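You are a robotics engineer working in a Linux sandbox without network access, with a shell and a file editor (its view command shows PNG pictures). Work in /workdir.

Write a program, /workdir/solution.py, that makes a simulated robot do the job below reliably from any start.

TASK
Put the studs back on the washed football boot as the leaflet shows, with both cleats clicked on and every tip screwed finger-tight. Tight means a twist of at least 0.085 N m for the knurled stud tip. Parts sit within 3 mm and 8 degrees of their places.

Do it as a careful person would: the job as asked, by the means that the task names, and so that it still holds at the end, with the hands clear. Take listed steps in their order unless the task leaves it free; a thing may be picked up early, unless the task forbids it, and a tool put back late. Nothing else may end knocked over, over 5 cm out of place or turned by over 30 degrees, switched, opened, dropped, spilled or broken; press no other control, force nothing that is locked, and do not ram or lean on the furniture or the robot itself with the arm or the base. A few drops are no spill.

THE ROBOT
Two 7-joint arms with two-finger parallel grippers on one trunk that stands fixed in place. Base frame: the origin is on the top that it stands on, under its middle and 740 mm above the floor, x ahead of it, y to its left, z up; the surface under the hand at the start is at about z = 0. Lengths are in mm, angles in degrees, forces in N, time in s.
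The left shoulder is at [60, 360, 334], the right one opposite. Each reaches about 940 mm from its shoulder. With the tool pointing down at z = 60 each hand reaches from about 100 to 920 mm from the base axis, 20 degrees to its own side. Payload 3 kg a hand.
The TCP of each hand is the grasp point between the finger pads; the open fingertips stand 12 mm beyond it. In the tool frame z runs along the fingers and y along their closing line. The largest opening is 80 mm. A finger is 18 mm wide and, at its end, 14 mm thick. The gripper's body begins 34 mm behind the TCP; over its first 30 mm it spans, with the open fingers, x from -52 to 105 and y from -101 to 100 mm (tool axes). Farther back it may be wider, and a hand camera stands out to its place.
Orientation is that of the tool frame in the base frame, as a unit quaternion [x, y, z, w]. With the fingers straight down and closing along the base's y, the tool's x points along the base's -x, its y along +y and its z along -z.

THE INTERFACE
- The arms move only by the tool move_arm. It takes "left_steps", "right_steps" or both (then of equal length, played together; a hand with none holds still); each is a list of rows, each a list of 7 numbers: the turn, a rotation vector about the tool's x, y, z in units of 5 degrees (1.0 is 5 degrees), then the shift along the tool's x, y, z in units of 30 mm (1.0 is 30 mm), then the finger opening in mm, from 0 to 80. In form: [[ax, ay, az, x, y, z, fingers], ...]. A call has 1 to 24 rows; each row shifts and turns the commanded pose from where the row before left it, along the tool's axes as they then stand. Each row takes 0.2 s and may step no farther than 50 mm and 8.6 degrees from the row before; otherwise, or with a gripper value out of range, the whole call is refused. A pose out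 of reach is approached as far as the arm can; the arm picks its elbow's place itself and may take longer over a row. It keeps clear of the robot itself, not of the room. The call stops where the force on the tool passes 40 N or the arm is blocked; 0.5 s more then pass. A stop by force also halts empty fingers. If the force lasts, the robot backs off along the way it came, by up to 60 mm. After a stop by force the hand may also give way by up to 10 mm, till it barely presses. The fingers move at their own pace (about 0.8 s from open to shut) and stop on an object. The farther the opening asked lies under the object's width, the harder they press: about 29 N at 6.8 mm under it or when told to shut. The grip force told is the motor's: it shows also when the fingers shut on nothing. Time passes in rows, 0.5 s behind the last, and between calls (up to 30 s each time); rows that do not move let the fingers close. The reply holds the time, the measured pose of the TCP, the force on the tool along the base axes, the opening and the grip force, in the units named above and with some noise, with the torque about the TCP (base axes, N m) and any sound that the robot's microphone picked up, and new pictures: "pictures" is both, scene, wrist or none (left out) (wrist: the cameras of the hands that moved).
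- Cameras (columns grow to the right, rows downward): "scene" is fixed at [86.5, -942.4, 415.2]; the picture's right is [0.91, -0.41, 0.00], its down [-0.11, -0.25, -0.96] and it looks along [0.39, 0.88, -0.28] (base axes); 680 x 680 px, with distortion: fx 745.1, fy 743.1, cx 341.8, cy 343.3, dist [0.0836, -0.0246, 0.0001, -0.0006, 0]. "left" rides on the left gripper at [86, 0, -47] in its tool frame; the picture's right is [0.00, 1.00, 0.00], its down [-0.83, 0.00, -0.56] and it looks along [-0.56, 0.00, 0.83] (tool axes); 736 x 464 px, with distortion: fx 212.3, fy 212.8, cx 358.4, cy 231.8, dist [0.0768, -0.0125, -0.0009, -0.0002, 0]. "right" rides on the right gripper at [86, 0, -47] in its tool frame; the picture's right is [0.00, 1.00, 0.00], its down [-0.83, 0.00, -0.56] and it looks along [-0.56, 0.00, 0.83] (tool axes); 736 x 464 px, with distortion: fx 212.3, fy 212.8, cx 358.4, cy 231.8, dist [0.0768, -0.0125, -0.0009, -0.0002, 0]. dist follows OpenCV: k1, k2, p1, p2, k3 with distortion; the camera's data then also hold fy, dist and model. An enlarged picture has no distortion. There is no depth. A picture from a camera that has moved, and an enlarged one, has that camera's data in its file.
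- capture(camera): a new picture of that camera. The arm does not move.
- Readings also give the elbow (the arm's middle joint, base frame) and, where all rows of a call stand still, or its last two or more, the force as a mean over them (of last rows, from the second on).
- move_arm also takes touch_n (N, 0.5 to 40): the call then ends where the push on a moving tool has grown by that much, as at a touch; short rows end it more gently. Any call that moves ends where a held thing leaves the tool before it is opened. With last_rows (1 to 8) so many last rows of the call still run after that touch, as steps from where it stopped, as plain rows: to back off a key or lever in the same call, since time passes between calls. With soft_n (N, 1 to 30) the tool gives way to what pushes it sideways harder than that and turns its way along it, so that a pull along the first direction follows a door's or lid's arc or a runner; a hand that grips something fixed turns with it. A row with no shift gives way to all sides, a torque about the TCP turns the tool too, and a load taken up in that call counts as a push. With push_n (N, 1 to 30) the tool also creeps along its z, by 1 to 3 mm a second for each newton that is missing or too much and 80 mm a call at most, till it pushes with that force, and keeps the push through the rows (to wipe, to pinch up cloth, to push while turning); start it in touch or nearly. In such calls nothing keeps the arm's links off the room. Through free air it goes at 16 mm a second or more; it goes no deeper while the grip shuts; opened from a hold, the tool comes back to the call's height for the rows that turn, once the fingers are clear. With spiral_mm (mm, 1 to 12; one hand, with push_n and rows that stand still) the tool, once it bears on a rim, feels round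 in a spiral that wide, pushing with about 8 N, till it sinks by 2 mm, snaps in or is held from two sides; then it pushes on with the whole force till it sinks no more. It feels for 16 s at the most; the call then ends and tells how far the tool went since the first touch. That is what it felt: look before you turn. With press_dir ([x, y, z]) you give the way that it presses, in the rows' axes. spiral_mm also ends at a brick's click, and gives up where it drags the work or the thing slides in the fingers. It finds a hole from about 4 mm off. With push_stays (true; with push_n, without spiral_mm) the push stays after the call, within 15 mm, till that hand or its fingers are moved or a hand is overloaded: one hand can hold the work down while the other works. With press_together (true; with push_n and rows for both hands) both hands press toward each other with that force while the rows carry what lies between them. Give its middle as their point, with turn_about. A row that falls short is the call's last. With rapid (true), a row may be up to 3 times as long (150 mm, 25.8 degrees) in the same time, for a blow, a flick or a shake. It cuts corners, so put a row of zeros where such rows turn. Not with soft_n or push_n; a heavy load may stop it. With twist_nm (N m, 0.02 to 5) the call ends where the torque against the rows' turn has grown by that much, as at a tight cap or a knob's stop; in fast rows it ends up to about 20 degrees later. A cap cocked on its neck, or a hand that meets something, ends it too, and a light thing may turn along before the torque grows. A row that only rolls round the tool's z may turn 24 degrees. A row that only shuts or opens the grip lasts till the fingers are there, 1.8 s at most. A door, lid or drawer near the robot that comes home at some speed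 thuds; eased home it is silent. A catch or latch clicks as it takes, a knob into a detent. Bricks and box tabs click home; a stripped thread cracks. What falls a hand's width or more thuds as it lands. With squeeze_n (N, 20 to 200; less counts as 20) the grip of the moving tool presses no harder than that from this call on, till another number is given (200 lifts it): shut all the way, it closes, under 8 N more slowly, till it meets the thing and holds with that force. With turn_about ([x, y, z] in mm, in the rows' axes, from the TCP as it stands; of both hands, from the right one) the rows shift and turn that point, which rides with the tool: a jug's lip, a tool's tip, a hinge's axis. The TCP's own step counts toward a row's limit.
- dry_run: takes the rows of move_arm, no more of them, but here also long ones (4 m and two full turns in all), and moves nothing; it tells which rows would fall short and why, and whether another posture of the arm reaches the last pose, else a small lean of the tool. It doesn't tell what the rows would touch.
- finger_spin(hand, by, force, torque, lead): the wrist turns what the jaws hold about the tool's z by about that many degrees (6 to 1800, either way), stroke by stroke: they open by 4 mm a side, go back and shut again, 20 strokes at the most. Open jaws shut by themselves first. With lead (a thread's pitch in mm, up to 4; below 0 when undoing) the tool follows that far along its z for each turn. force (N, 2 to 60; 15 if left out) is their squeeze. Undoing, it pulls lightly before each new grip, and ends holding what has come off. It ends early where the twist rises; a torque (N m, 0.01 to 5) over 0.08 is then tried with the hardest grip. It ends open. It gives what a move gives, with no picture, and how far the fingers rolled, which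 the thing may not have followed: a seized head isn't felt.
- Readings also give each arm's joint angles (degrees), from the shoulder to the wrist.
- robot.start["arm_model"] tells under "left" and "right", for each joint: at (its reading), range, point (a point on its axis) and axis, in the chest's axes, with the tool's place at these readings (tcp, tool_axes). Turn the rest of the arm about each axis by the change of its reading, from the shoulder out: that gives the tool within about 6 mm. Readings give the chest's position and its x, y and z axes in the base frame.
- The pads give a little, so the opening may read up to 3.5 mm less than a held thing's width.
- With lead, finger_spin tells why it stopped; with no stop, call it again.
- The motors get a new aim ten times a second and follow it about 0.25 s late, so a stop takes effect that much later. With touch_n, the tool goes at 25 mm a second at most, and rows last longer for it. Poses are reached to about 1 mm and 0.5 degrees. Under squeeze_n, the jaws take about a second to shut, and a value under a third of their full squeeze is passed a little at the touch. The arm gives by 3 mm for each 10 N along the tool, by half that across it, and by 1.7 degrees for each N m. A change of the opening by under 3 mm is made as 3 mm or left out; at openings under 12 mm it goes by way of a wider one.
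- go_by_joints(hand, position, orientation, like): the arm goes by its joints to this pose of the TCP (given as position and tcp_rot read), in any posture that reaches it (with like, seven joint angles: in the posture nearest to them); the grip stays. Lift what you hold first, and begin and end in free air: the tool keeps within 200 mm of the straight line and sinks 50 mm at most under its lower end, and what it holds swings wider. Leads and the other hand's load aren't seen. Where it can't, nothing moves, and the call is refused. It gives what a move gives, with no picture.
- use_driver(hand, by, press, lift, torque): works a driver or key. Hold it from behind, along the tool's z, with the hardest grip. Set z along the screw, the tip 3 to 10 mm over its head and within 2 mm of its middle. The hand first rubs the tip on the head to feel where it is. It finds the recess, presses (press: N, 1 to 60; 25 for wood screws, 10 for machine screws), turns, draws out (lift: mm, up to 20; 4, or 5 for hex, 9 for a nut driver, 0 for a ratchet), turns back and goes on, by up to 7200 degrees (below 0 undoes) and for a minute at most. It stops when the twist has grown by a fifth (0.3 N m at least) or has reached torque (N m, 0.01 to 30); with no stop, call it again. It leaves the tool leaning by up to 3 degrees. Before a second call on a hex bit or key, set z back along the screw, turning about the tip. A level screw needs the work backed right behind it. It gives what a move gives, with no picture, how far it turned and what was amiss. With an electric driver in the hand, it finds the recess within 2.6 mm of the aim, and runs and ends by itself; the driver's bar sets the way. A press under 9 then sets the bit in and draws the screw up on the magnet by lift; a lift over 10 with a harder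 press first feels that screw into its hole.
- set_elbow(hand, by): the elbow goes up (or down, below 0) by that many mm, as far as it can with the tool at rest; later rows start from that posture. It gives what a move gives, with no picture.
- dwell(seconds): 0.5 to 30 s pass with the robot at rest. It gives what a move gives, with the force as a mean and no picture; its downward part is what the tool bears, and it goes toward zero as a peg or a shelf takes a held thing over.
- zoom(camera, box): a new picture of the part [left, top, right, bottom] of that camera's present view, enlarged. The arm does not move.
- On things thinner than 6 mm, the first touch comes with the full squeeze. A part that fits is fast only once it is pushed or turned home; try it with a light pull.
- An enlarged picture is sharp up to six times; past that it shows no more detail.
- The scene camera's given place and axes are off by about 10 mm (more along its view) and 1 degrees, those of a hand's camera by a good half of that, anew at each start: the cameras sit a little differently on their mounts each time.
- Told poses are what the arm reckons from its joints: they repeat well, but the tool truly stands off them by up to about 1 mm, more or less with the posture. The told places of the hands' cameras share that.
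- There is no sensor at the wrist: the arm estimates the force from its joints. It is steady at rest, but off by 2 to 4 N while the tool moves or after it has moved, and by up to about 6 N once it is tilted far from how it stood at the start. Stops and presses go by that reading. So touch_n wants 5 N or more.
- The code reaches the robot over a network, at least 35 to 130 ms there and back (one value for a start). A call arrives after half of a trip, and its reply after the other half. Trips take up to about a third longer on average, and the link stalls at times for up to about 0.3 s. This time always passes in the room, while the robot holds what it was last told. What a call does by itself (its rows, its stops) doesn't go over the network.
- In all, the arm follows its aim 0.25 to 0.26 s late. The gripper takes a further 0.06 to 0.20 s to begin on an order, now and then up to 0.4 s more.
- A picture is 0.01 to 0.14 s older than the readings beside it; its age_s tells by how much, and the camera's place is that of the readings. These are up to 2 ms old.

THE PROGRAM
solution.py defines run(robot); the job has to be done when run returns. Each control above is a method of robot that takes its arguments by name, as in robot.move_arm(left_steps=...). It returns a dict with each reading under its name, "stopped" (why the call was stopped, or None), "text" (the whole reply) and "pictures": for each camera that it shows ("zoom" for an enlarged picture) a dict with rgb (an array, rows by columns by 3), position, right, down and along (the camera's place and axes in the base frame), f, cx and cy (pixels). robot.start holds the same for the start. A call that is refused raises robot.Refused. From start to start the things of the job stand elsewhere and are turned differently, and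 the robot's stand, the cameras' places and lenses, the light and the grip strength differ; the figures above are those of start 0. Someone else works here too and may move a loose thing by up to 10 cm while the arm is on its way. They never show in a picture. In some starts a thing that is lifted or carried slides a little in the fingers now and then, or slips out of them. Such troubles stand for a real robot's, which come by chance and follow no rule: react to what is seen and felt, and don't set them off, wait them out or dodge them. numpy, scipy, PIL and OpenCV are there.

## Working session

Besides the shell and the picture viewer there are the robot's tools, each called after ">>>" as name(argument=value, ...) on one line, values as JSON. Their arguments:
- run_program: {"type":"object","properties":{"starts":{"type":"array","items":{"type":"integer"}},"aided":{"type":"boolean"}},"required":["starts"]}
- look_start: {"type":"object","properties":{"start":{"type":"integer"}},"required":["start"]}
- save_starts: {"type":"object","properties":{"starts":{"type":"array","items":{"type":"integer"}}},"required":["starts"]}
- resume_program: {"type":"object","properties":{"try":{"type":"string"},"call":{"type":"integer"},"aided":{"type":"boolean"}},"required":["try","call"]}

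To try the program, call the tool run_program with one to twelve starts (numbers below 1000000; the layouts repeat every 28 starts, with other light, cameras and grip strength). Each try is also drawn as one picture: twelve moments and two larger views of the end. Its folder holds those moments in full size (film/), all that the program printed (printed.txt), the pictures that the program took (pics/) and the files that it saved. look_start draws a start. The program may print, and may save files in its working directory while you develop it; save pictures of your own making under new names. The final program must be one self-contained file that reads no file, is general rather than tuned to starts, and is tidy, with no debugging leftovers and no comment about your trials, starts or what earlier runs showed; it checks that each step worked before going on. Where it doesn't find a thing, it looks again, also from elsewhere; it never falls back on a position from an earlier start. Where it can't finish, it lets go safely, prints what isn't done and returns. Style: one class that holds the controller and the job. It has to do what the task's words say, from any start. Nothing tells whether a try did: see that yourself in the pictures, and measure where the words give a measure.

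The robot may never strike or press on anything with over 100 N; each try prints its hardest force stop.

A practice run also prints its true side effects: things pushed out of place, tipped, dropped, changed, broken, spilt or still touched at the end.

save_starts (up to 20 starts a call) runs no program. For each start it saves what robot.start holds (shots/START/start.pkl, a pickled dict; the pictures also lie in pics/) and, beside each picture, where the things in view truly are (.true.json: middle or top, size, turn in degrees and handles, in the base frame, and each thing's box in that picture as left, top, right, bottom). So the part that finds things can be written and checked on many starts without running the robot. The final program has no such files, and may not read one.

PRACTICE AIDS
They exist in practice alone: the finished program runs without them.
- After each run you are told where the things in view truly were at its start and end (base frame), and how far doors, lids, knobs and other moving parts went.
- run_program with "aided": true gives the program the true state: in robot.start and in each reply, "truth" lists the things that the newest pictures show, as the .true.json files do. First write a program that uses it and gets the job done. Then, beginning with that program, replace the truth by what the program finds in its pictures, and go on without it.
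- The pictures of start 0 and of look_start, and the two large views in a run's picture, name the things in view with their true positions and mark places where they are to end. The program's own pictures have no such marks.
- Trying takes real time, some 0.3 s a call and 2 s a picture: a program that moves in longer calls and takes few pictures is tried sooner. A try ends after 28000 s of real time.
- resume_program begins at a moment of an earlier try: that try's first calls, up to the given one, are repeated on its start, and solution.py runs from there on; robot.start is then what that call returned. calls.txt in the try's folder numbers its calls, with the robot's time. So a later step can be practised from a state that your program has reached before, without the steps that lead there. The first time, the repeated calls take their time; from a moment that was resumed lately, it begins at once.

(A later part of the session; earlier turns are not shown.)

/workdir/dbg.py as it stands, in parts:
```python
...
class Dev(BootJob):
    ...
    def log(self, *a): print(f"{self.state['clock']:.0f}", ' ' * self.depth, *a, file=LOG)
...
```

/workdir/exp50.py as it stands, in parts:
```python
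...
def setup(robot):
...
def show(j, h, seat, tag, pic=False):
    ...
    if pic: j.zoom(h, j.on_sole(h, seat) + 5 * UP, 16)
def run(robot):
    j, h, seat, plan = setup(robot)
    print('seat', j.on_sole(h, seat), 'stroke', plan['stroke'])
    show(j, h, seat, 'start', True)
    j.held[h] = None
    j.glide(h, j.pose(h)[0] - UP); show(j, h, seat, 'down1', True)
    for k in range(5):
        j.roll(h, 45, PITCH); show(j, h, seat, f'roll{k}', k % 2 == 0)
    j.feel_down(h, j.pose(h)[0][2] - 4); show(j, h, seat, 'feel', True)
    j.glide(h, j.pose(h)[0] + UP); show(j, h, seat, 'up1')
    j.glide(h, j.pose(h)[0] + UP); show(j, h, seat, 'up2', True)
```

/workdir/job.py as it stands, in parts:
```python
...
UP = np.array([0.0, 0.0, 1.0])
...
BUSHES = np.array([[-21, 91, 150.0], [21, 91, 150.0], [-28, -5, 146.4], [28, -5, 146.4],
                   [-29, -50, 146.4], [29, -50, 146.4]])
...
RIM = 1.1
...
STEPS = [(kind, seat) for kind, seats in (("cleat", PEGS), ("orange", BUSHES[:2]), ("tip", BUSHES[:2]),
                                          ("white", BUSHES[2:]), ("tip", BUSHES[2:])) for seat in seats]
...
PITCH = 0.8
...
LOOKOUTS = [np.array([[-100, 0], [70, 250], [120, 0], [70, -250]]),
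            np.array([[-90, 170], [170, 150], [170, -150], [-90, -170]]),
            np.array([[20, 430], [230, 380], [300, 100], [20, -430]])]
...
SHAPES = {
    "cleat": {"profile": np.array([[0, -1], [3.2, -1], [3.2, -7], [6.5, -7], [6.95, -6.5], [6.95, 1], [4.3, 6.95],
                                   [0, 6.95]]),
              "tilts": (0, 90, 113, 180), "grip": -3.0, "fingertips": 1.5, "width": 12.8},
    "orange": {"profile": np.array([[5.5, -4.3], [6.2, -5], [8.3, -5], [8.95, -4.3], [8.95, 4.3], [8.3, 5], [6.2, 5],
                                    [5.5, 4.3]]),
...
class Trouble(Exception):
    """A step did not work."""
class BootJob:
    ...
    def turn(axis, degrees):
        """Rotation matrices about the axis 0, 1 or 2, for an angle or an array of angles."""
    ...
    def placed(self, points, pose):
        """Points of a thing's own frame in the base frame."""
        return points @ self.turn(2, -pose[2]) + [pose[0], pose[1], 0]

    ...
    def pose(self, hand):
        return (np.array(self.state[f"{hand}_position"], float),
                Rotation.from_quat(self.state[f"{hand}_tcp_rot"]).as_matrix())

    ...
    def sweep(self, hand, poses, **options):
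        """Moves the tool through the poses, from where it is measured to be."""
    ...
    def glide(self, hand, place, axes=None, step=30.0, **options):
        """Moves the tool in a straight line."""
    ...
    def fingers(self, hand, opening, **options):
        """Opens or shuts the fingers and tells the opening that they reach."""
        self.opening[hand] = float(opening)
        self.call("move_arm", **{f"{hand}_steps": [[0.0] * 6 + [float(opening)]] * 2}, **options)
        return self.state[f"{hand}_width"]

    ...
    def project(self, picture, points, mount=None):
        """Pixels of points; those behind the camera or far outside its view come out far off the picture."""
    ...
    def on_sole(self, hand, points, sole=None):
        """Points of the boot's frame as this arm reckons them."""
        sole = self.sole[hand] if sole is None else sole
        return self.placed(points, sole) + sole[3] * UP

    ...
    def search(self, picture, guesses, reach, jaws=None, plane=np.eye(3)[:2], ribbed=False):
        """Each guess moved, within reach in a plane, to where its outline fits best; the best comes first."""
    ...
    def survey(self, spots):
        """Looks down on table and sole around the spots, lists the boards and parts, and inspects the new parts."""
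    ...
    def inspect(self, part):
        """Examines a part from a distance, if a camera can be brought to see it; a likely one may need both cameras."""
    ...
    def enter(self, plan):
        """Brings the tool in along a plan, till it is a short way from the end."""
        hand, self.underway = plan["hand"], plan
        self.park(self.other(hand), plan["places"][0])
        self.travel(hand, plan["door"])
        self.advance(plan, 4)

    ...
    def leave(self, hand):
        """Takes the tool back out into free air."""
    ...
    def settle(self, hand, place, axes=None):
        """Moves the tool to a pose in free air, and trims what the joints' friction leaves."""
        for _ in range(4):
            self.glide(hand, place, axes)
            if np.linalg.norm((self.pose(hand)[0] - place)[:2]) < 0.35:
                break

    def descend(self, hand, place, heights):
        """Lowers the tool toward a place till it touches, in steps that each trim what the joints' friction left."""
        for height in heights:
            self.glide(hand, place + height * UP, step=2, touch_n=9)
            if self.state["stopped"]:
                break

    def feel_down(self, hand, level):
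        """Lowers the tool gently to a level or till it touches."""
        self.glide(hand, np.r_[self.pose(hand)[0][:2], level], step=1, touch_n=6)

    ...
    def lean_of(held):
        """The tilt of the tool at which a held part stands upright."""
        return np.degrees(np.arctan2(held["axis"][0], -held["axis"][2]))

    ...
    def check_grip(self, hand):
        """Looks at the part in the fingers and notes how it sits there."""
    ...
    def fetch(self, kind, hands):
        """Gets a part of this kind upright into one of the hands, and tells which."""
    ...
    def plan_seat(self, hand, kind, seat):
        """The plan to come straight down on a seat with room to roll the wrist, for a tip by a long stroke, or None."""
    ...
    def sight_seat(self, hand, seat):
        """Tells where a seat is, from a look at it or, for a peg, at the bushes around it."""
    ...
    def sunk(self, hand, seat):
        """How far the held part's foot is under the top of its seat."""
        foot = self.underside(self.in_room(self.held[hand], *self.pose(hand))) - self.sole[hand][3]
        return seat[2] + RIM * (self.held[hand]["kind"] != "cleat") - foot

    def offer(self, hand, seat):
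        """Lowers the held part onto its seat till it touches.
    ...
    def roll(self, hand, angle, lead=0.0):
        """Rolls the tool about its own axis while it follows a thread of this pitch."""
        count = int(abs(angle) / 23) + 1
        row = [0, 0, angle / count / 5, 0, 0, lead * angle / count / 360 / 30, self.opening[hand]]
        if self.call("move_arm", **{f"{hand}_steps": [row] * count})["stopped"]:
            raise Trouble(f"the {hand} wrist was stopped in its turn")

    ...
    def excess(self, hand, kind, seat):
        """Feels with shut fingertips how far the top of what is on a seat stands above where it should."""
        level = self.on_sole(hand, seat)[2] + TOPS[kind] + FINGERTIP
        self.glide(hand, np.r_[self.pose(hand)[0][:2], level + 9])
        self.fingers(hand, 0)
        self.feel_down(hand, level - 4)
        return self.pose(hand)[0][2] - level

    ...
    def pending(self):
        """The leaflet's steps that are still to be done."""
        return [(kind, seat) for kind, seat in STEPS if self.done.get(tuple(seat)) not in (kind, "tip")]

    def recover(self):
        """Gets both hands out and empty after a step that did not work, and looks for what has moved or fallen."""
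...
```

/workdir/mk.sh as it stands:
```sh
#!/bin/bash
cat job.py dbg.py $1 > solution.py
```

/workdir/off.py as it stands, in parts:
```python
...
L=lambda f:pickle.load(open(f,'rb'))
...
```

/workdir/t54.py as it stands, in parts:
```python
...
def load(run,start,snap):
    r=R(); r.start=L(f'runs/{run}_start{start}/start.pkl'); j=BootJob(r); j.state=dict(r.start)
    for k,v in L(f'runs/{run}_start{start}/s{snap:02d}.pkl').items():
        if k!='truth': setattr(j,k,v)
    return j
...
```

```bash
cd /workdir; python3 - <<'EOF'
import pickle,glob,cv2,numpy as np
ims=[]
for k in (30,33,36):
    p=pickle.load(open(glob.glob(f'runs/047_start165/k{k:03d}_*.pkl')[0],'rb'))
    im=np.clip(p['rgb'].astype('f4'),0,255).astype('u1')[...,::-1]; ims.append(cv2.resize(im,(552,348)))
ims.append(cv2.resize(cv2.imread('runs/048_start165/pics/515_zoom.png'),(552,348)))
ims.append(cv2.resize(cv2.imread('runs/048_start165/pics/535_zoom.png'),(552,348)))
ims.append(cv2.resize(cv2.imread('runs/048_start165/pics/540_zoom.png'),(552,348)))
cv2.imwrite('/tmp/a.png',np.vstack([np.hstack(ims[i:i+2]) for i in range(0,6,2)]))
EOF
sed -n 60,80p runs/047_start165/log.txt | cut -c1-200; cat runs/048_start165/calls.txt | tail -32 | tr '\n' ';'
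```

```text
545   examine right -> (orange [143.9 237.1  21. ]  2.00) k23 w25.1  
554     descend [-0.5  0.5  0.4] 
562    check_grip right -> (orange [-4.5  0.2  9.4] [-0.14, 0.0, -0.99] 0.77) k24 w17.0  
578   put_aside right right left -> None <r [] c0.0 (orange [360.   89.4   5. ]  2.00)> 
578   plan_fetch 1 <l [192   0   0   0   0] c0.0 (orange [360.   89.4   5. ]  2.00)> 
599   examine left -> (orange [359.5  87.6   5. ]  2.00) k25 w25.1  
606     descend [ 0.6  0.  -0.1] 
614    check_grip left -> (orange [ 0.5 -0.6  9.2]  0.71) k26 w17.0  
614    sight_seat left [ 21.  91. 150.] -> [211.3 -59.6 149.8] k27 w17.0  
619      descend [-0.1  0.  -2.8] 
622   offer left [ 21.  91. 150.] -> None p[210.9 -59.6 158. ] F[1.  0.3 0.6] w17.0 g32.3 sunk7.1 held[ 0.4 -0.6  9.1] 
622   wriggle left [ 21.  91. 150.] 2.8 -> None p[210.9 -59.6 158. ] F[1.  0.3 0.6] w17.0 g32.3 sunk7.1 held[ 0.4 -0.6  9.1] 
628   excess left orange [ 21.  91. 150.] -> 0.5  
630  next_step  -> None DONE boot[ 189.7 -150.2   -0.2] cpu20
630   plan_fetch 6 <l [192   0   0   0   0] c0.0 (tip [400.   11.3   8. ]  2.00)> 
645   examine left -> (tip [400.8  10.3   8. ]  2.00) k28 w21.1  
652     descend [ 0.7 -0.5  0.4] 
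668     check_grip left -> (tip [-1.2  0.3 10.3]  0.65) k29 w12.7  
668      bare [169.8 -59.9 149.8] -> False  
668     sight_seat left [-21.  91. 150.] -> [169.8 -59.9 149.8] k30 w12.7  
673       descend [-0.2 -0.4 -3.4] 
460 771.2 s move_arm;461 772.1 s move_arm;462 773.3 s move_arm;463 774.2 s move_arm;464 775.7 s move_arm;465 776.8 s move_arm;466 777.5 s capture;467 777.6 s zoom;468 778.4 s move_arm;469 778.5 s capture;470 778.6 s zoom;471 779.5 s move_arm;472 779.6 s capture;473 779.7 s zoom;474 780.7 s move_arm;475 780.7 s capture;476 781.7 s move_arm;477 781.8 s capture;478 781.8 s zoom;479 782.8 s move_arm;480 782.9 s capture;481 783.9 s move_arm;482 784.0 s capture;483 784.0 s zoom;484 785.3 s move_arm;485 785.4 s capture;486 785.5 s zoom;487 786.3 s move_arm;488 786.3 s capture;489 787.1 s move_arm;490 787.2 s capture;491 787.2 s zoom;
```

View /tmp/a.png

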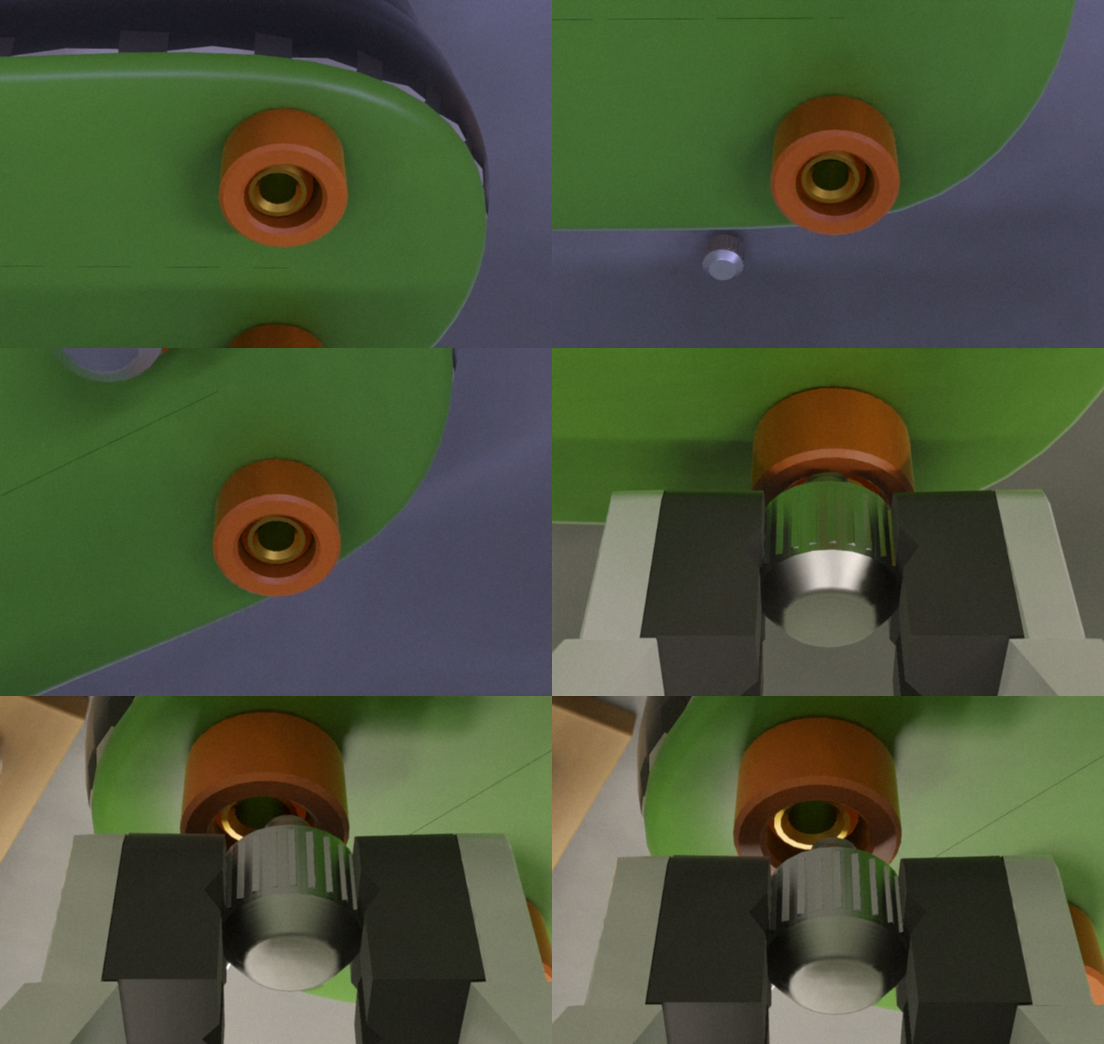

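```bash
cd /workdir; python3 - <<'EOF'
s=open('exp50.py').read()
s=s[:s.index('def run(robot)')]
open('exp50h.py','w').write(s)
open('exp51.py','w').write(s+'''
def brief(j, h, tag, z0):
    p = j.pose(h)[0]
    return f"{tag} dz{p[2]-z0:.1f} F{j.state[h + '_ft_force'][2]:.1f}"
def run(robot):
    j, h, seat, plan = setup(robot)
    held = j.held[h]
    for off in ([0, 0], [1.0, 0], [1.5, 0], [2.0, 0], [0, -1.5], [0, 0]):
        j.held[h] = held
        j.glide(h, j.pose(h)[0] + 5 * UP, step=2)
        j.glide(h, plan['places'][4], plan['axes'])
        base = j.sight_seat
        j.sight_seat = lambda hand, s, base=base: base(hand, s) + plan['axes'] @ np.r_[off, 0]
        try: j.offer(h, seat)
        except Trouble as t: print(t); break
        del j.sight_seat
        print('off', off, 'sunk', round(j.sunk(h, seat), 1), j.held[h]['at'])
        show(j, h, seat, ' offered')
        j.held[h] = None
        j.glide(h, j.pose(h)[0] - UP)
        j.roll(h, 225, PITCH); show(j, h, seat, ' rolled')
        z0 = j.pose(h)[0][2]; out = []
        p0 = j.pose(h)[0]
        for k in (1, 2, 3):
            j.glide(h, j.pose(h)[0] + UP); out.append(brief(j, h, f'up{k}', z0))
        print(' ', *out); show(j, h, seat, ' pulled')
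        j.glide(h, p0)
        j.roll(h, -240, PITCH); show(j, h, seat, ' undone')
''')
EOF
./mk.sh exp51.py
```

```text
(no output)
```

>>> resume_program(try="047_start165", call=465, aided=true)

```text
start 165: the program ran to its end; ended at 856 s after 92 calls; force stops 0; side effects: boot tip4 is still touched; picture: runs/049_start165/film.png
truly, at the start (base frame, mm): orange stud collar middle [145.0, 237.0, 21.0], turned -74.0 degrees; orange stud collar middle [159.0, 188.0, 21.0], turned -74.0 degrees; white stud collar middle [172.0, 140.0, 20.0], turned -74.0 degrees; white stud collar middle [186.0, 92.0, 20.0], turned -74.0 degrees; white stud collar middle [193.0, 250.0, 20.0], turned -74.0 degrees; white stud collar middle [207.0, 202.0, 20.0], turned -74.0 degrees; boot leaflet middle [511.0, -423.0, 133.0], turned -92.0 degrees
truly, at the end (base frame, mm): orange stud collar middle [214.0, -61.0, 149.0], turned -8.0 degrees; orange stud collar middle [172.0, -61.0, 149.0], turned -110.0 degrees; white stud collar middle [172.0, 140.0, 20.0], turned -74.0 degrees; white stud collar middle [186.0, 92.0, 20.0], turned -74.0 degrees; white stud collar middle [193.0, 250.0, 20.0], turned -74.0 degrees; white stud collar middle [207.0, 202.0, 20.0], turned -74.0 degrees; blue cleat middle [191.0, -179.0, 150.0], turned 64.0 degrees; blue cleat middle [187.0, -242.0, 150.0], turned 10.0 degrees; knurled stud tip middle [61.0, 121.0, 7.0], turned 24.0 degrees; knurled stud tip middle [277.0, -276.0, 8.0], turned 105.0 degrees; knurled stud tip middle [299.0, -533.0, 8.0], turned 123.0 degrees; knurled stud tip middle [344.0, -93.0, 8.0], turned -124.0 degrees; knurled stud tip middle [212.0, -60.0, 198.0], turned 151.0 degrees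; knurled stud tip middle [157.0, -492.0, 8.0], turned 37.0 degrees; football boot middle [192.0, -153.0, 96.0], turned -91.0 degrees; peg board middle [189.0, 171.0, 10.0], turned -74.0 degrees
F [0.4 0.4 0.8] w 12.7 j7 67.3 tip ([215.0, -60.0, 159.0], 0, 148.0) boot ([191.0, -151.0, 96.0], -92.0)
 rolled [215.8 -59.7 168.7] F [0.6 2.  3.1] w 12.7 j7 -157.2 tip ([216.0, -60.0, 159.0], 1, -76.0) boot ([191.0, -151.0, 96.0], -92.0)
  up1 dz0.0 F0.3 up2 dz0.4 F-3.4 up3 dz1.1 F-3.4
 pulled [215.5 -59.5 169.8] F [ 0.8  0.2 -3.4] w 12.7 j7 -157.1 tip ([216.0, -60.0, 160.0], 1, -76.0) boot ([191.0, -150.0, 97.0], -92.0)
 undone [215.9 -60.1 169.6] F [ 0.3 -1.2 -0.9] w 12.7 j7 80.3 tip ([216.0, -60.0, 160.0], 1, 164.0) boot ([192.0, -151.0, 96.0], -91.0)
off [1.0, 0] sunk 0.6 [ 0.4  0.2 11. ]
 offered [215.4 -60.5 169.3] F [ 0.3  0.4 -0.2] w 12.7 j7 67.6 tip ([215.0, -60.0, 159.0], 1, 149.0) boot ([191.0, -152.0, 96.0], -91.0)
 rolled [215.9 -60.7 168.8] F [0.  2.1 2.5] w 12.7 j7 -156.6 tip ([216.0, -61.0, 159.0], 1, -75.0) boot ([192.0, -152.0, 96.0], -92.0)
  up1 dz0.0 F2.4 up2 dz0.1 F-1.0 up3 dz0.8 F-2.8
 pulled [215.7 -60.3 169.6] F [ 0.7 -1.4 -2.8] w 12.7 j7 -156.7 tip ([216.0, -61.0, 160.0], 1, -75.0) boot ([192.0, -151.0, 97.0], -92.0)
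 undone [215.5 -60.3 169.3] F [ 1.   0.4 -1.1] w 12.7 j7 79.2 tip ([215.0, -61.0, 159.0], 1, 164.0) boot ([192.0, -151.0, 96.0], -91.0)
off [1.5, 0] sunk 0.7 [ 0.4  0.1 11. ]
 offered [214.8 -60.5 169.2] F [ 1.2  1.7 -0.8] w 12.7 j7 67.5 tip ([215.0, -61.0, 159.0], 0, 151.0) boot ([191.0, -152.0, 96.0], -92.0)
 rolled [214.6 -61.1 168.5] F [1.2 0.1 2.5] w 12.7 j7 -155.8 tip ([215.0, -61.0, 159.0], 1, -74.0) boot ([191.0, -152.0, 96.0], -91.0)
  up1 dz0.0 F2.8 up2 dz0.5 F-1.8 up3 dz0.7 F-2.8
 pulled [214.1 -60.5 169.2] F [-0.3  0.5 -2.8] w 12.7 j7 -156.1 tip ([214.0, -60.0, 160.0], 1, -74.0) boot ([191.0, -151.0, 97.0], -91.0)
 undone [214.6 -61.9 169.4] F [-0.4  1.7 -1. ] w 12.7 j7 76.4 tip ([215.0, -62.0, 160.0], 1, 166.0) boot ([191.0, -152.0, 96.0], -91.0)
off [2.0, 0] sunk 1.0 [ 0.2  0.3 11. ]
 offered [214.7 -61.1 168.9] F [ 0.7 -0.4 -0.5] w 12.7 j7 67.4 tip ([215.0, -61.0, 159.0], 1, 151.0) boot ([192.0, -152.0, 96.0], -91.0)
 rolled [214.2 -61.5 168.4] F [-0.9 -1.2  2.7] w 12.7 j7 -156.2 tip ([214.0, -61.0, 159.0], 0, -74.0) boot ([191.0, -152.0, 96.0], -91.0)
  up1 dz0.0 F2.6 up2 dz0.4 F-1.2 up3 dz0.9 F-0.9
 pulled [214.  -60.1 169.3] F [-0.4  0.2 -0.9] w 12.7 j7 -156.7 tip ([213.0, -59.0, 160.0], 1, -73.0) boot ([191.0, -150.0, 97.0], -91.0)
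 undone [213.7 -62.  169. ] F [0.9 1.  0. ] w 12.7 j7 79.8 tip ([214.0, -62.0, 160.0], 0, 166.0) boot ([191.0, -152.0, 96.0], -91.0)
the tip has shifted in the fingers
```

```bash
cd /workdir; cat t54.py | head -30; sed -n 604,656p job.py; sed -n 806,830p job.py; head -30 runs/049_start165/printed.txt
```

```text
from off import *
def load(run,start,snap):
    r=R(); r.start=L(f'runs/{run}_start{start}/start.pkl'); j=BootJob(r); j.state=dict(r.start)
    for k,v in L(f'runs/{run}_start{start}/s{snap:02d}.pkl').items():
        if k!='truth': setattr(j,k,v)
    return j
def setq(s,h,q):
    q=np.array(q,float); _,_,tcp,axes=s.links(h,q); s.state.update({f'{h}_joint angles':q.copy(),f'{h}_position':tcp[0],f'{h}_tcp_rot':Rotation.from_matrix(axes[6][0]).as_quat()})
if __name__=='__main__':
    j=load('042',81,10)
    p=[p for p in j.loose if abs(p['at'][0]-121)<3][0]
    setq(j,'right',[45.5,-40.1,0.1,65.2,-0.3,89.8,-119.4]); setq(j,'left',j.parked('left',p['at'])); j.opening['right']=20.6
    t=time.time(); plans=list(j.grips(p,TILTS)); print(time.time()-t,len(plans))
    seen=set()
    for pl in plans:
        key=(pl['hand'],tuple(pl['grip'].round()))
        if key in seen: continue
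        seen.add(key); h=pl['hand']
        setq(j,j.other(h),j.parked(j.other(h),p['at'])); setq(j,h,PARKED)
        t=time.time()
        try: r=len(j.route(h,pl['door']))
        except Trouble: r=None
        print(key[0],pl['grip'].round(),round(pl['cost'],1),len(pl['places']),pl['door'].round(),j.free_air(h,pl['door'])[0].round(),r,round(time.time()-t))
    def lens_in_tool(self, hand):
        """A hand camera's data, with its told place and axes in the tool frame."""
        picture = self.state["pictures"][hand]
        place, axes = self.pose(hand)
        return {**picture, "hand": hand, "position": (picture["position"] - place) @ axes,
                **{key: picture[key] @ axes for key in ("right", "down", "along")}}

    def lens_at(self, hand, place, axes):
        """A hand camera's data for a pose of the tool."""
        lens = self.lens[hand]
        return {**lens, "position": place + axes @ lens["position"],
                **{key: axes @ lens[key] for key in ("right", "down", "along")}}

    def viewpoint(self, picture, mount=None):
        """Where a picture was truly taken from: its told place and axes, corrected by the mount's error."""
        mount = self.mount[picture["hand"]] if mount is None else mount
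        axes = np.array([picture["right"], picture["down"], picture["along"]]).T
        return picture["position"] + axes @ mount[:3], axes @ Rotation.from_rotvec(mount[3:], degrees=True).as_matrix()

    def project(self, picture, points, mount=None):
        """Pixels of points; those behind the camera or far outside its view come out far off the picture."""
        place, axes = self.viewpoint(picture, mount)
        seen = (points - place) @ axes
        flat = seen[..., :2] / np.maximum(seen[..., 2:], 1e-3)
        if "dist" in picture:
            k1, k2, p1, p2 = picture["dist"][:4]
            square = np.minimum((flat ** 2).sum(-1, keepdims=True), 4.5)
            stretch = 1 + k1 * square + k2 * square ** 2 + 2 * np.clip(flat, -2, 2) @ [[p2], [p1]]
            flat = flat * stretch + square * [p2, p1]
        pixels = flat * [picture["f"], picture.get("fy", picture["f"])] + [picture["cx"], picture["cy"]]
        return np.clip(pixels, -9e3, 9e3)

    @staticmethod
    def within(picture, pixels, border=0):
        return ((pixels >= border) & (pixels <= np.subtract(picture["rgb"].shape[1::-1], 1 + border))).all(-1)

    def photograph(self, hand, box=None):
        """A picture of a hand's camera, or of a box in its view, without the camera's colour cast."""
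        reply = self.robot.capture(camera=hand) if box is None else self.robot.zoom(camera=hand, box=box)
        picture, = reply["pictures"].values()
        return {**picture, "rgb": picture["rgb"] / self.tint[hand], "hand": hand, "opening": self.opening[hand],
                "arms": {h: self.joints(h) for h in HANDS}}

    def zoom(self, hand, points, margin):
        """An enlarged picture that shows the points with a margin around them."""
        lens = self.lens_at(hand, *self.pose(hand))
        corners = np.reshape(points, (-1, 1, 3)) + margin * np.vstack([np.eye(3), -np.eye(3)])
        pixels = self.project(lens, corners.reshape(-1, 3))
        full = np.array(lens["rgb"].shape[1::-1], float)
        size = full * np.clip((np.ptp(pixels, axis=0) / full).max(), 1 / 6, 1)
        corner = np.clip((pixels.min(0) + pixels.max(0) - size) / 2, 0, full - size)
        return self.photograph(hand, np.r_[corner, corner + size].astype(int).tolist())

    def bush_ring(self, picture, near, reach, collared=False):
        """Where a bush's brass ring shows in the level plane through near, with the match's quality.

        Inside a collar the ring's outer edge takes on the collar's colour, so there its hole is matched.
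        """
        pitch = 0.15
        red, green, _ = np.moveaxis(self.sample(picture, self.level_grid(near, reach + 6.9, pitch)), -1, 0)
        brass = np.clip(((red - green) / (red + green + 10) - 0.01) / 0.08, 0, 1)
        radius = np.linalg.norm(self.level_grid([0, 0, 0], 6.9, pitch), axis=-1)
        if collared:
            ring, hole = np.interp(radius, [2.3, 2.8, 3.5, 4.2], [0, 1, 1, 0]), np.interp(radius, [2.1, 2.6], [1, 0])
            match = cv2.matchTemplate(brass, np.float32(ring / ring.sum() - hole / hole.sum()), cv2.TM_CCORR)
        else:
            match = self.likeness(brass, np.interp(radius, [2.8, 3.1, 4.8, 5.1], [0, 1, 1, 0]))
        row, column = np.add(np.unravel_index(match[1:-1, 1:-1].argmax(), np.subtract(match.shape, 2)), 1)
        peak = [index + 0.5 * (a - c) / min(a - 2 * b + c, -1e-6) for index, (a, b, c) in
                ((column, match[row, column - 1:column + 2]), (row, match[row - 1:row + 2, column]))]
        return near + np.r_[(np.array(peak) - (len(match) - 1) / 2) * pitch, 0], match[row, column]

    def on_sole(self, hand, points, sole=None):
        """Points of the boot's frame as this arm reckons them."""
        sole = self.sole[hand] if sole is None else sole
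        return self.placed(points, sole) + sole[3] * UP

    def calibrate(self, hand):
off [0, 0] sunk 0.4 [ 0.4  0.3 11. ]
 offered [215.6 -59.7 169.5] F [0.4 0.4 0.8] w 12.7 j7 67.3 tip ([215.0, -60.0, 159.0], 0, 148.0) boot ([191.0, -151.0, 96.0], -92.0)
 rolled [215.8 -59.7 168.7] F [0.6 2.  3.1] w 12.7 j7 -157.2 tip ([216.0, -60.0, 159.0], 1, -76.0) boot ([191.0, -151.0, 96.0], -92.0)
  up1 dz0.0 F0.3 up2 dz0.4 F-3.4 up3 dz1.1 F-3.4
 pulled [215.5 -59.5 169.8] F [ 0.8  0.2 -3.4] w 12.7 j7 -157.1 tip ([216.0, -60.0, 160.0], 1, -76.0) boot ([191.0, -150.0, 97.0], -92.0)
 undone [215.9 -60.1 169.6] F [ 0.3 -1.2 -0.9] w 12.7 j7 80.3 tip ([216.0, -60.0, 160.0], 1, 164.0) boot ([192.0, -151.0, 96.0], -91.0)
off [1.0, 0] sunk 0.6 [ 0.4  0.2 11. ]
 offered [215.4 -60.5 169.3] F [ 0.3  0.4 -0.2] w 12.7 j7 67.6 tip ([215.0, -60.0, 159.0], 1, 149.0) boot ([191.0, -152.0, 96.0], -91.0)
 rolled [215.9 -60.7 168.8] F [0.  2.1 2.5] w 12.7 j7 -156.6 tip ([216.0, -61.0, 159.0], 1, -75.0) boot ([192.0, -152.0, 96.0], -92.0)
  up1 dz0.0 F2.4 up2 dz0.1 F-1.0 up3 dz0.8 F-2.8
 pulled [215.7 -60.3 169.6] F [ 0.7 -1.4 -2.8] w 12.7 j7 -156.7 tip ([216.0, -61.0, 160.0], 1, -75.0) boot ([192.0, -151.0, 97.0], -92.0)
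 undone [215.5 -60.3 169.3] F [ 1.   0.4 -1.1] w 12.7 j7 79.2 tip ([215.0, -61.0, 159.0], 1, 164.0) boot ([192.0, -151.0, 96.0], -91.0)
off [1.5, 0] sunk 0.7 [ 0.4  0.1 11. ]
 offered [214.8 -60.5 169.2] F [ 1.2  1.7 -0.8] w 12.7 j7 67.5 tip ([215.0, -61.0, 159.0], 0, 151.0) boot ([191.0, -152.0, 96.0], -92.0)
 rolled [214.6 -61.1 168.5] F [1.2 0.1 2.5] w 12.7 j7 -155.8 tip ([215.0, -61.0, 159.0], 1, -74.0) boot ([191.0, -152.0, 96.0], -91.0)
  up1 dz0.0 F2.8 up2 dz0.5 F-1.8 up3 dz0.7 F-2.8
 pulled [214.1 -60.5 169.2] F [-0.3  0.5 -2.8] w 12.7 j7 -156.1 tip ([214.0, -60.0, 160.0], 1, -74.0) boot ([191.0, -151.0, 97.0], -91.0)
 undone [214.6 -61.9 169.4] F [-0.4  1.7 -1. ] w 12.7 j7 76.4 tip ([215.0, -62.0, 160.0], 1, 166.0) boot ([191.0, -152.0, 96.0], -91.0)
off [2.0, 0] sunk 1.0 [ 0.2  0.3 11. ]
 offered [214.7 -61.1 168.9] F [ 0.7 -0.4 -0.5] w 12.7 j7 67.4 tip ([215.0, -61.0, 159.0], 1, 151.0) boot ([192.0, -152.0, 96.0], -91.0)
 rolled [214.2 -61.5 168.4] F [-0.9 -1.2  2.7] w 12.7 j7 -156.2 tip ([214.0, -61.0, 159.0], 0, -74.0) boot ([191.0, -152.0, 96.0], -91.0)
  up1 dz0.0 F2.6 up2 dz0.4 F-1.2 up3 dz0.9 F-0.9
 pulled [214.  -60.1 169.3] F [-0.4  0.2 -0.9] w 12.7 j7 -156.7 tip ([213.0, -59.0, 160.0], 1, -73.0) boot ([191.0, -150.0, 97.0], -91.0)
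 undone [213.7 -62.  169. ] F [0.9 1.  0. ] w 12.7 j7 79.8 tip ([214.0, -62.0, 160.0], 0, 166.0) boot ([191.0, -152.0, 96.0], -91.0)
the tip has shifted in the fingers
```

```bash
cd /workdir; cat > t71.py <<'EOF'
from t54 import *
import glob
j=load('047',165,5)
ims=[]
for k in (30,33,36):
    p=L(glob.glob(f'runs/047_start165/k{k:03d}_*.pkl')[0]); p['rgb']=p['rgb'].astype('f4'); j.mount=p['mount']
    print(k,p['result'],p['pose'][0],p['sole'],p.get('age_s'),p['position'])
    im=np.clip(p['rgb'],0,255).astype('u1')[...,::-1].copy()
    a=np.radians(np.arange(0,360,10))
    for c,r,col in ((p['result'],4,(0,255,255)),(p['result']+[0,0,4.1],8.3,(255,255,0)),(np.array([344,-92.8,16]),4.4,(0,0,255))):
        for q in j.project(p,c+r*np.c_[np.cos(a),np.sin(a),0*a]): cv2.circle(im,tuple(q.astype(int)),1,col,-1)
    ims.append(im)
cv2.imwrite('/tmp/a.png',np.vstack(ims[:2]))
EOF
python3 t71.py
```

```text
30 [169.84 -59.87 149.83] [169.6 -59.3 207.7] {'left': array([ 190.71, -150.9 ,   -0.08,   -0.17]), 'right': array([ 190.2 , -150.55,   -0.2 ,    0.02])} 0.041 [ 81.9 -59.4 253.4]
33 [210.28 -59.81 149.83] [212.3 -60.2 208.3] {'left': array([ 189.14, -150.78,   -0.08,   -0.17]), 'right': array([ 188.63, -150.43,   -0.2 ,    0.02])} 0.026 [124.9 -59.8 254.5]
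36 [215.54 -60.61 149.83] [214.8 -60.9 208.3] {'left': array([ 192.26, -151.05,   -1.44,   -0.17]), 'right': array([ 191.76, -150.69,   -1.55,    0.02])} 0.019 [138.7 -16.7 253.7]
```

View /tmp/a.png

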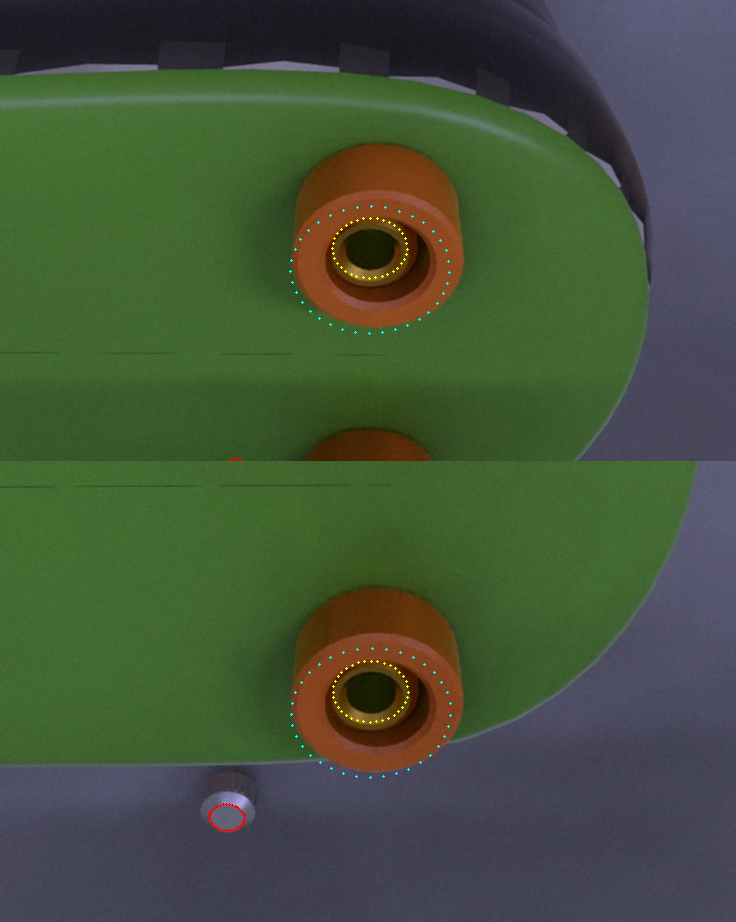

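```bash
cd /workdir; python3 - <<'EOF'
import re,glob,numpy as np
v=[]
for f in sorted(glob.glob('runs/04[2367]_start*/log.txt')):
    L=open(f).read().split('\n')
    for i,l in enumerate(L):
        m=re.search(r'offer (\w+) .* w(\S+) g\S+ sunk(\S+) held\[(.*)\]',l)
        if not m: continue
        cg=[x for x in L[max(0,i-6):i] if 'check_grip' in x]
        if not cg or '(tip' not in cg[-1]: continue
        nx=[x for x in L[i+1:i+14] if 'screw_in' in x]
        v.append((float(m[3]),float(m[2]),'RAISED' in nx[0] if nx else True,f,nx[0][:90] if nx else ''))
s=np.array([x[0] for x in v]); print(len(s)); print(np.histogram(s,np.arange(-2.25,2.3,.25)))
for x in v:
    if x[0]<-0.45 or x[2]: print(x[0],x[1],x[2],x[3][5:17],x[4][:80] if x[2] else '')
EOF
python3 - <<'EOF'
s=open('/workdir/exp50h.py').read()
open('/workdir/exp52.py','w').write(s+'''
def trial(j, h, seat, plan, held, off, method):
    j.held[h] = held
    j.glide(h, j.pose(h)[0] + 5 * UP, step=2)
    j.glide(h, plan['places'][4], plan['axes'])
    seen = j.check_grip(h); j.held[h] = held
    at = j.sight_seat(h, seat)
    place = at - plan['axes'] @ (held['at'] - np.r_[off, 0])
    place[2] = j.pose(h)[0][2] + j.sunk(h, seat)
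    j.glide(h, place + 18 * UP, plan['axes'])
    j.descend(h, place, (13, 9, 5.5, 3))
    for _ in range(3):
        if j.sunk(h, seat) < -1.2: j.feel_down(h, place[2] - 10)
    def rel(): return ((j.pose(h)[0] - place) @ plan['axes'])[:2] + off
    out = f"off{off} {method} seen{seen['at']} lean{j.lean_of(seen):.0f} bush{at[:2]} touch{rel()} sunk{j.sunk(h, seat):.1f} w{j.state[h + '_width']}"
    j.glide(h, j.pose(h)[0] - UP)
    if method:
        METHODS[method](j, h, seat, plan); out += f" searched{rel()} {j.sunk(h, seat):.1f}"
    j.roll(h, 225, PITCH); out += f" rolled{rel()} {j.sunk(h, seat):.1f} F{j.state[h + '_ft_force'][2]}"
    j.feel_down(h, place[2] - 10); out += f" felt {j.sunk(h, seat):.1f} w{j.state[h + '_width']}"
    print(out)
    j.roll(h, -250, PITCH)
METHODS = {}
def run(robot):
    j, h, seat, plan = setup(robot)
    held = j.held[h]
    for off in ([0, 0], [-1, 0], [-1.5, 0], [-2.0, 0], [-2.5, 0], [2.5, 0], [3, 0], [0, 1.5], [0, 2], [0, -2], [0, 2.5], [0, 0]):
        trial(j, h, seat, plan, held, off, None)
''')
EOF
./mk.sh exp52.py
```

```text
284
(array([ 2,  2,  1,  3,  2,  9,  3, 13, 20, 65, 50, 69, 18, 15,  6,  1,  1,
        3]), array([-2.25, -2.  , -1.75, -1.5 , -1.25, -1.  , -0.75, -0.5 , -0.25,
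        0.  ,  0.25,  0.5 ,  0.75,  1.  ,  1.25,  1.5 ,  1.75,  2.  ,
        2.25]))
-2.1 12.5 False 042_start58/ 
-1.7 12.7 False 042_start59/ 
-0.8 12.4 False 042_start59/ 
-0.7 12.8 False 042_start60/ 
-0.8 12.7 True 042_start63/ 1929   screw_in RAISED Trouble('the tip does not stand in its bush') p[263.7  46
-1.3 12.8 False 042_start65/ 
-1.8 12.5 False 042_start69/ 
-0.9 12.9 True 043_start102 1489   screw_in RAISED Trouble('the tip does not stand in its bush') p[261.2 -57
-1.2 12.6 False 043_start107 
-2.1 12.4 False 043_start93/ 
-1.4 12.4 False 043_start93/ 
-1.1 12.8 False 043_start93/ 
-2.5 12.4 True 043_start93/ 1170   screw_in RAISED Trouble('the tip does not reach its bush') p[320.5  45.1 
-1.5 12.4 False 043_start93/ 
-0.8 12.4 False 046_start113 
-0.5 12.6 False 046_start113 
-0.6 12.7 False 046_start126 
-0.8 12.4 False 046_start130 
-1.9 12.5 False 046_start130 
-0.5 12.8 False 046_start130 
-0.8 12.6 False 047_start139 
-1.0 12.6 False 047_start139 
-0.5 12.7 False 047_start141 
-0.8 12.3 False 047_start141 
-0.6 12.7 False 047_start141 
-0.9 12.5 False 047_start158 
-0.5 12.7 True 047_start165 832   screw_in RAISED Trouble('the tip does not stand in its bush') p[211.3 -62.
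```

>>> resume_program(try="047_start165", call=465)

```text
start 165: the program ran to its end; ended at 990 s after 168 calls; force stops 0; side effects: boot tip4 is still touched; picture: runs/050_start165/film.png
truly, at the start (base frame, mm): orange stud collar middle [145.0, 237.0, 21.0], turned -74.0 degrees; orange stud collar middle [159.0, 188.0, 21.0], turned -74.0 degrees; white stud collar middle [172.0, 140.0, 20.0], turned -74.0 degrees; white stud collar middle [186.0, 92.0, 20.0], turned -74.0 degrees; white stud collar middle [193.0, 250.0, 20.0], turned -74.0 degrees; white stud collar middle [207.0, 202.0, 20.0], turned -74.0 degrees; boot leaflet middle [511.0, -423.0, 133.0], turned -92.0 degrees
truly, at the end (base frame, mm): orange stud collar middle [218.0, -60.0, 149.0], turned 64.0 degrees; orange stud collar middle [195.0, -122.0, 150.0], turned 98.0 degrees; white stud collar middle [172.0, 140.0, 20.0], turned -74.0 degrees; white stud collar middle [186.0, 92.0, 20.0], turned -74.0 degrees; white stud collar middle [193.0, 250.0, 20.0], turned -74.0 degrees; white stud collar middle [207.0, 202.0, 20.0], turned -74.0 degrees; blue cleat middle [193.0, -178.0, 152.0], turned 63.0 degrees; blue cleat middle [188.0, -241.0, 152.0], turned 10.0 degrees; knurled stud tip middle [61.0, 121.0, 7.0], turned 24.0 degrees; knurled stud tip middle [277.0, -276.0, 8.0], turned 105.0 degrees; knurled stud tip middle [299.0, -533.0, 8.0], turned 123.0 degrees; knurled stud tip middle [344.0, -93.0, 8.0], turned -124.0 degrees; knurled stud tip middle [220.0, -60.0, 161.0], turned -148.0 degrees; knurled stud tip middle [157.0, -492.0, 8.0], turned 37.0 degrees; football boot middle [190.0, -151.0, 98.0], turned -92.0 degrees; peg board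 middle [189.0, 171.0, 10.0], turned -74.0 degrees
off[0, 0] None seen[-0.1  0.6 10.9] lean0 bush[215.1 -59.4] touch[ 0.3 -0.2] sunk0.3 w12.7 rolled[-0.3 -0.2] 1.0 F2.3 felt 1.1 w12.7
off[-1, 0] None seen[-0.7  0.5 10.8] lean-0 bush[215.6 -59.4] touch[-0.2  1.1] sunk-0.1 w12.7 rolled[-0.7  1.3] 2.1 F0.6 felt 2.1 w12.7
off[-1.5, 0] None seen[-0.3  0.1 10.7] lean1 bush[216.5 -59.2] touch[-1.3  0.1] sunk1.6 w12.7 rolled[0.6 2.5] 2.6 F6.8 felt 3.6 w12.7
off[-2.0, 0] None seen[ 4.3 -0.1 11. ] lean10 bush[217.4 -58.8] touch[-3.3  0.3] sunk1.9 w12.7 rolled[-2.3  0.4] 2.3 F4.5 felt 2.1 w12.7
off[-2.5, 0] None seen[-2.6  0.1 10.8] lean-2 bush[217.4 -58.7] touch[-3.1  0.1] sunk2.0 w12.7 rolled[-2.8 -0.7] 2.3 F6.2 felt 2.1 w12.7
off[2.5, 0] None seen[-2.2  0.3 10.8] lean-1 bush[217.2 -58.6] touch[ 1.9 -0.5] sunk3.0 w12.7 rolled[ 2.1 -0.5] 3.7 F3.5 felt 3.6 w12.7
off[3, 0] None seen[-4.1  0.2 10.9] lean-1 bush[216.  -58.4] touch[2.7 0.2] sunk3.3 w12.7 rolled[ 2.  -0.5] 3.6 F3.0 felt 3.6 w12.7
off[0, 1.5] None seen[-4.5  0.3 10.9] lean-2 bush[215.1 -57.5] touch[-0.5  2. ] sunk2.3 w12.7 rolled[ 0.8 -1.2] 3.7 F-0.4 felt 3.6 w12.4
off[0, 2] None seen[-0.1  0.3 11.1] lean13 bush[218.  -57.9] touch[-0.3  1.9] sunk2.4 w12.7 rolled[ 1.1 -2. ] 3.8 F0.7 felt 3.8 w12.7
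off[0, -2] None seen[-1.4  0.  11.1] lean15 bush[216.9 -60.2] touch[-0.2 -1.6] sunk2.7 w12.7 rolled[ 0.6 -2.5] 3.7 F1.8 felt 3.7 w12.7
off[0, 2.5] None seen[-3.9 -0.3 10.9] lean18 bush[216.3 -61.6] touch[-1.   2.2] sunk0.7 w12.7 rolled[0.2 2.2] 3.2 F-0.5 felt 3.2 w12.4
off[0, 0] None seen[-6.4  0.6 10.9] lean-5 bush[217.3 -59.4] touch[-0.9 -0.2] sunk2.4 w12.7 rolled[ 0.1 -0.8] 3.3 F1.6 felt 3.2 w12.7
```

```bash
cd /workdir
cat > exp53.py <<'EOF'
STEPS[:] = [('tip', s) for s in BUSHES]
class Exp(Dev):
    n = 0
    def sight_seat(self, hand, seat):
        return super().sight_seat(hand, seat) + self.off
    def seek(self, hand, wag):
        place, axes = self.pose(hand)
        ring = [(place + self.turn(2, 30 * k) @ [1.5, 0, -1], axes @ self.turn(2, wag * (-1) ** k)) for k in range(14)]
        self.sweep(hand, ring + [(place - UP, axes)])
    def screw_in(self, hand, seat):
        plan = self.inside[hand]
        rng = np.random.default_rng(int(self.state['clock'] * 10))
        self.off = self.turn(2, rng.uniform(0, 360)) @ [1.8, 0, 0]
        method = 'ABC'[(self.n + int(abs(self.robot.start['right_position'][1]))) % 3]; self.n += 1
        out = f"{method} {hand[0]} off{self.off @ plan['axes']}"
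        try:
            self.offer(hand, seat)
            level = self.pose(hand)[0][2] + self.sunk(hand, seat)
            def sunk(): return f" {level - self.pose(hand)[0][2]:.1f}"
            out += ' touch' + sunk()
            if method != 'A' and self.sunk(hand, seat) < 0:
                self.seek(hand, 4 * (method == 'C')); out += ' seek' + sunk()
                self.feel_down(hand, level - 10); out += sunk()
            self.held[hand] = None
            self.glide(hand, self.pose(hand)[0] - UP)
            strokes = int(np.ceil(900 / plan["stroke"]))
            for stroke in range(1, strokes + 1):
                self.roll(hand, 900 / strokes, PITCH)
                if stroke == 1: out += ' rolled' + sunk() + f" F{self.state[hand + '_ft_force'][2]} w{self.state[hand + '_width']}"
                lv = self.on_sole(hand, seat)[2] + RIM + 19.3 - PITCH * 2.5 * stroke / strokes
                place = np.r_[self.pose(hand)[0][:2], lv]
                self.fingers(hand, 19)
                self.roll(hand, -900 / strokes)
                self.settle(hand, place, plan["axes"])
                if stroke < strokes and abs(self.fingers(hand, 0) - SHAPES["tip"]["width"]) > 2:
                    raise Trouble(f"FELL{stroke}")
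            self.fingers(hand, 21)
            self.glide(hand, self.pose(hand)[0] + 6 * UP)
            out += f" ex{self.excess(hand, 'tip', seat):.1f}"
        except Trouble as t:
            out += f' {t}'
            if self.held[hand]: self.log('RES', out); raise
        self.log('RES', out)
    def next_step(self):
        kind, seat = self.pending()[0]
        plans = {hand: self.plan_seat(hand, kind, seat) for hand in self.sole}
        hands = sorted(filter(plans.get, plans), key=lambda hand: plans[hand]["cost"])
        hand = self.fetch(kind, hands)
        self.enter(self.plan_seat(hand, kind, seat))
        self.screw_in(hand, seat)
        self.done[tuple(seat)], self.underway = kind, None
        self.leave(hand)
    def persist(self, step, *arguments):
        for _ in range(3):
            try:
                self.recover(); return step(*arguments)
            except (Trouble, self.robot.Refused) as t: self.log('again', t)
        raise Trouble('enough')
    def look_around(self):
        for spots in LOOKOUTS[:1]:
            self.survey(self.placed(np.c_[spots, np.zeros(len(spots))], self.boot)); yield
def run(robot):
    j = Exp(robot); j.first = 1; j.keep = lambda *a, **k: None; j.nkeep = 0
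    try: j.run()
    except Exception: traceback.print_exc(limit=-3)
EOF
sed -n 1149,1192p job.py
```

```text
    def survey(self, spots):
        """Looks down on table and sole around the spots, lists the boards and parts, and inspects the new parts."""
        pictures = [picture for spot in spots for picture in self.tiles(np.r_[spot[:2], 0])]
        self.find_boards(pictures)
        grids = self.table_grid(12, 0.8), self.placed(self.level_grid([0, 0, DECK + 7], (60, 140), 0.8), self.boot)
        around = 15 * np.array([[1, 1, 0], [1, -1, 0], [-1, 1, 0], [-1, -1, 0]])
        found = [part for part in self.loose
                 if part["merit"] == SURE or not any(self.in_sight(p, part["at"] + around).all() for p in pictures)]
        found += [part for picture in pictures for grid in grids for part in self.parts_in(picture, grid)]
        found.sort(key=lambda part: -part["merit"])
        self.loose = []
        for part in found:
            others = self.loose + self.blanks * int(part["merit"] < LIKELY)
            if all(np.linalg.norm((part["at"] - other["at"]) * [1, 1, 0.25]) > 15 for other in others):
                self.loose.append(part)
        for part in sorted(self.loose, key=lambda part: part["at"][1]):
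            if part["merit"] < SURE and (part["merit"] < LIKELY or self.ground(part["at"]) != PINS[0, 2]):
                self.inspect(part)

    def look_around(self):
        """Looks for parts ever further afield, and also under the boot; it yields after each round."""
        for lookouts in LOOKOUTS:
            yield self.survey(self.boot[:2] + lookouts)
            if lookouts is LOOKOUTS[0]:
                yield [self.inspect(self.resting("tip", nook, UP)) for nook in self.placed(NOOKS, self.boot)]

    def take_stock(self):
        """Looks around till both boards and all the parts are listed."""
        for _ in self.look_around():
            missing = Counter(kind for kind, _ in STEPS) - Counter(part["kind"] for part in self.loose)
            if len(self.boards) == len(BOARDS) and not missing:
                return

    def inspect(self, part):
        """Examines a part from a distance, if a camera can be brought to see it; a likely one may need both cameras."""
        sight = self.lens["left"]["along"]
        attitudes = [attitude for attitude in itertools.product(range(0, 360, 30), (-15, 0, 15))
                     if self.can_see(part["at"] - 200 * self.attitude(*attitude) @ sight, part["at"], 6)]
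        for hand in self.handiest(part["at"]):
            if self.look_at(hand, part["at"], (190, 280), attitudes) \
                    and (self.examine(hand, part) or part.get("merit", 0) < LIKELY):
                return

    def examine(self, hand, listed):
```

```bash
cd /workdir; python3 - <<'EOF'
s=open('exp53.py').read()
a=s.index('    def look_around'); b=s.index('def run(robot)')
s=s[:a]+'''    def inspect(self, part):
        if part['kind'] == 'tip' and part.get('merit', 0) < 1.0: return
        if part['kind'] == 'tip': super().inspect(part)
'''+s[b:]
open('exp53.py','w').write(s)
EOF
./mk.sh exp53.py; python3 -c "import solution"
```

```text
(no output)
```

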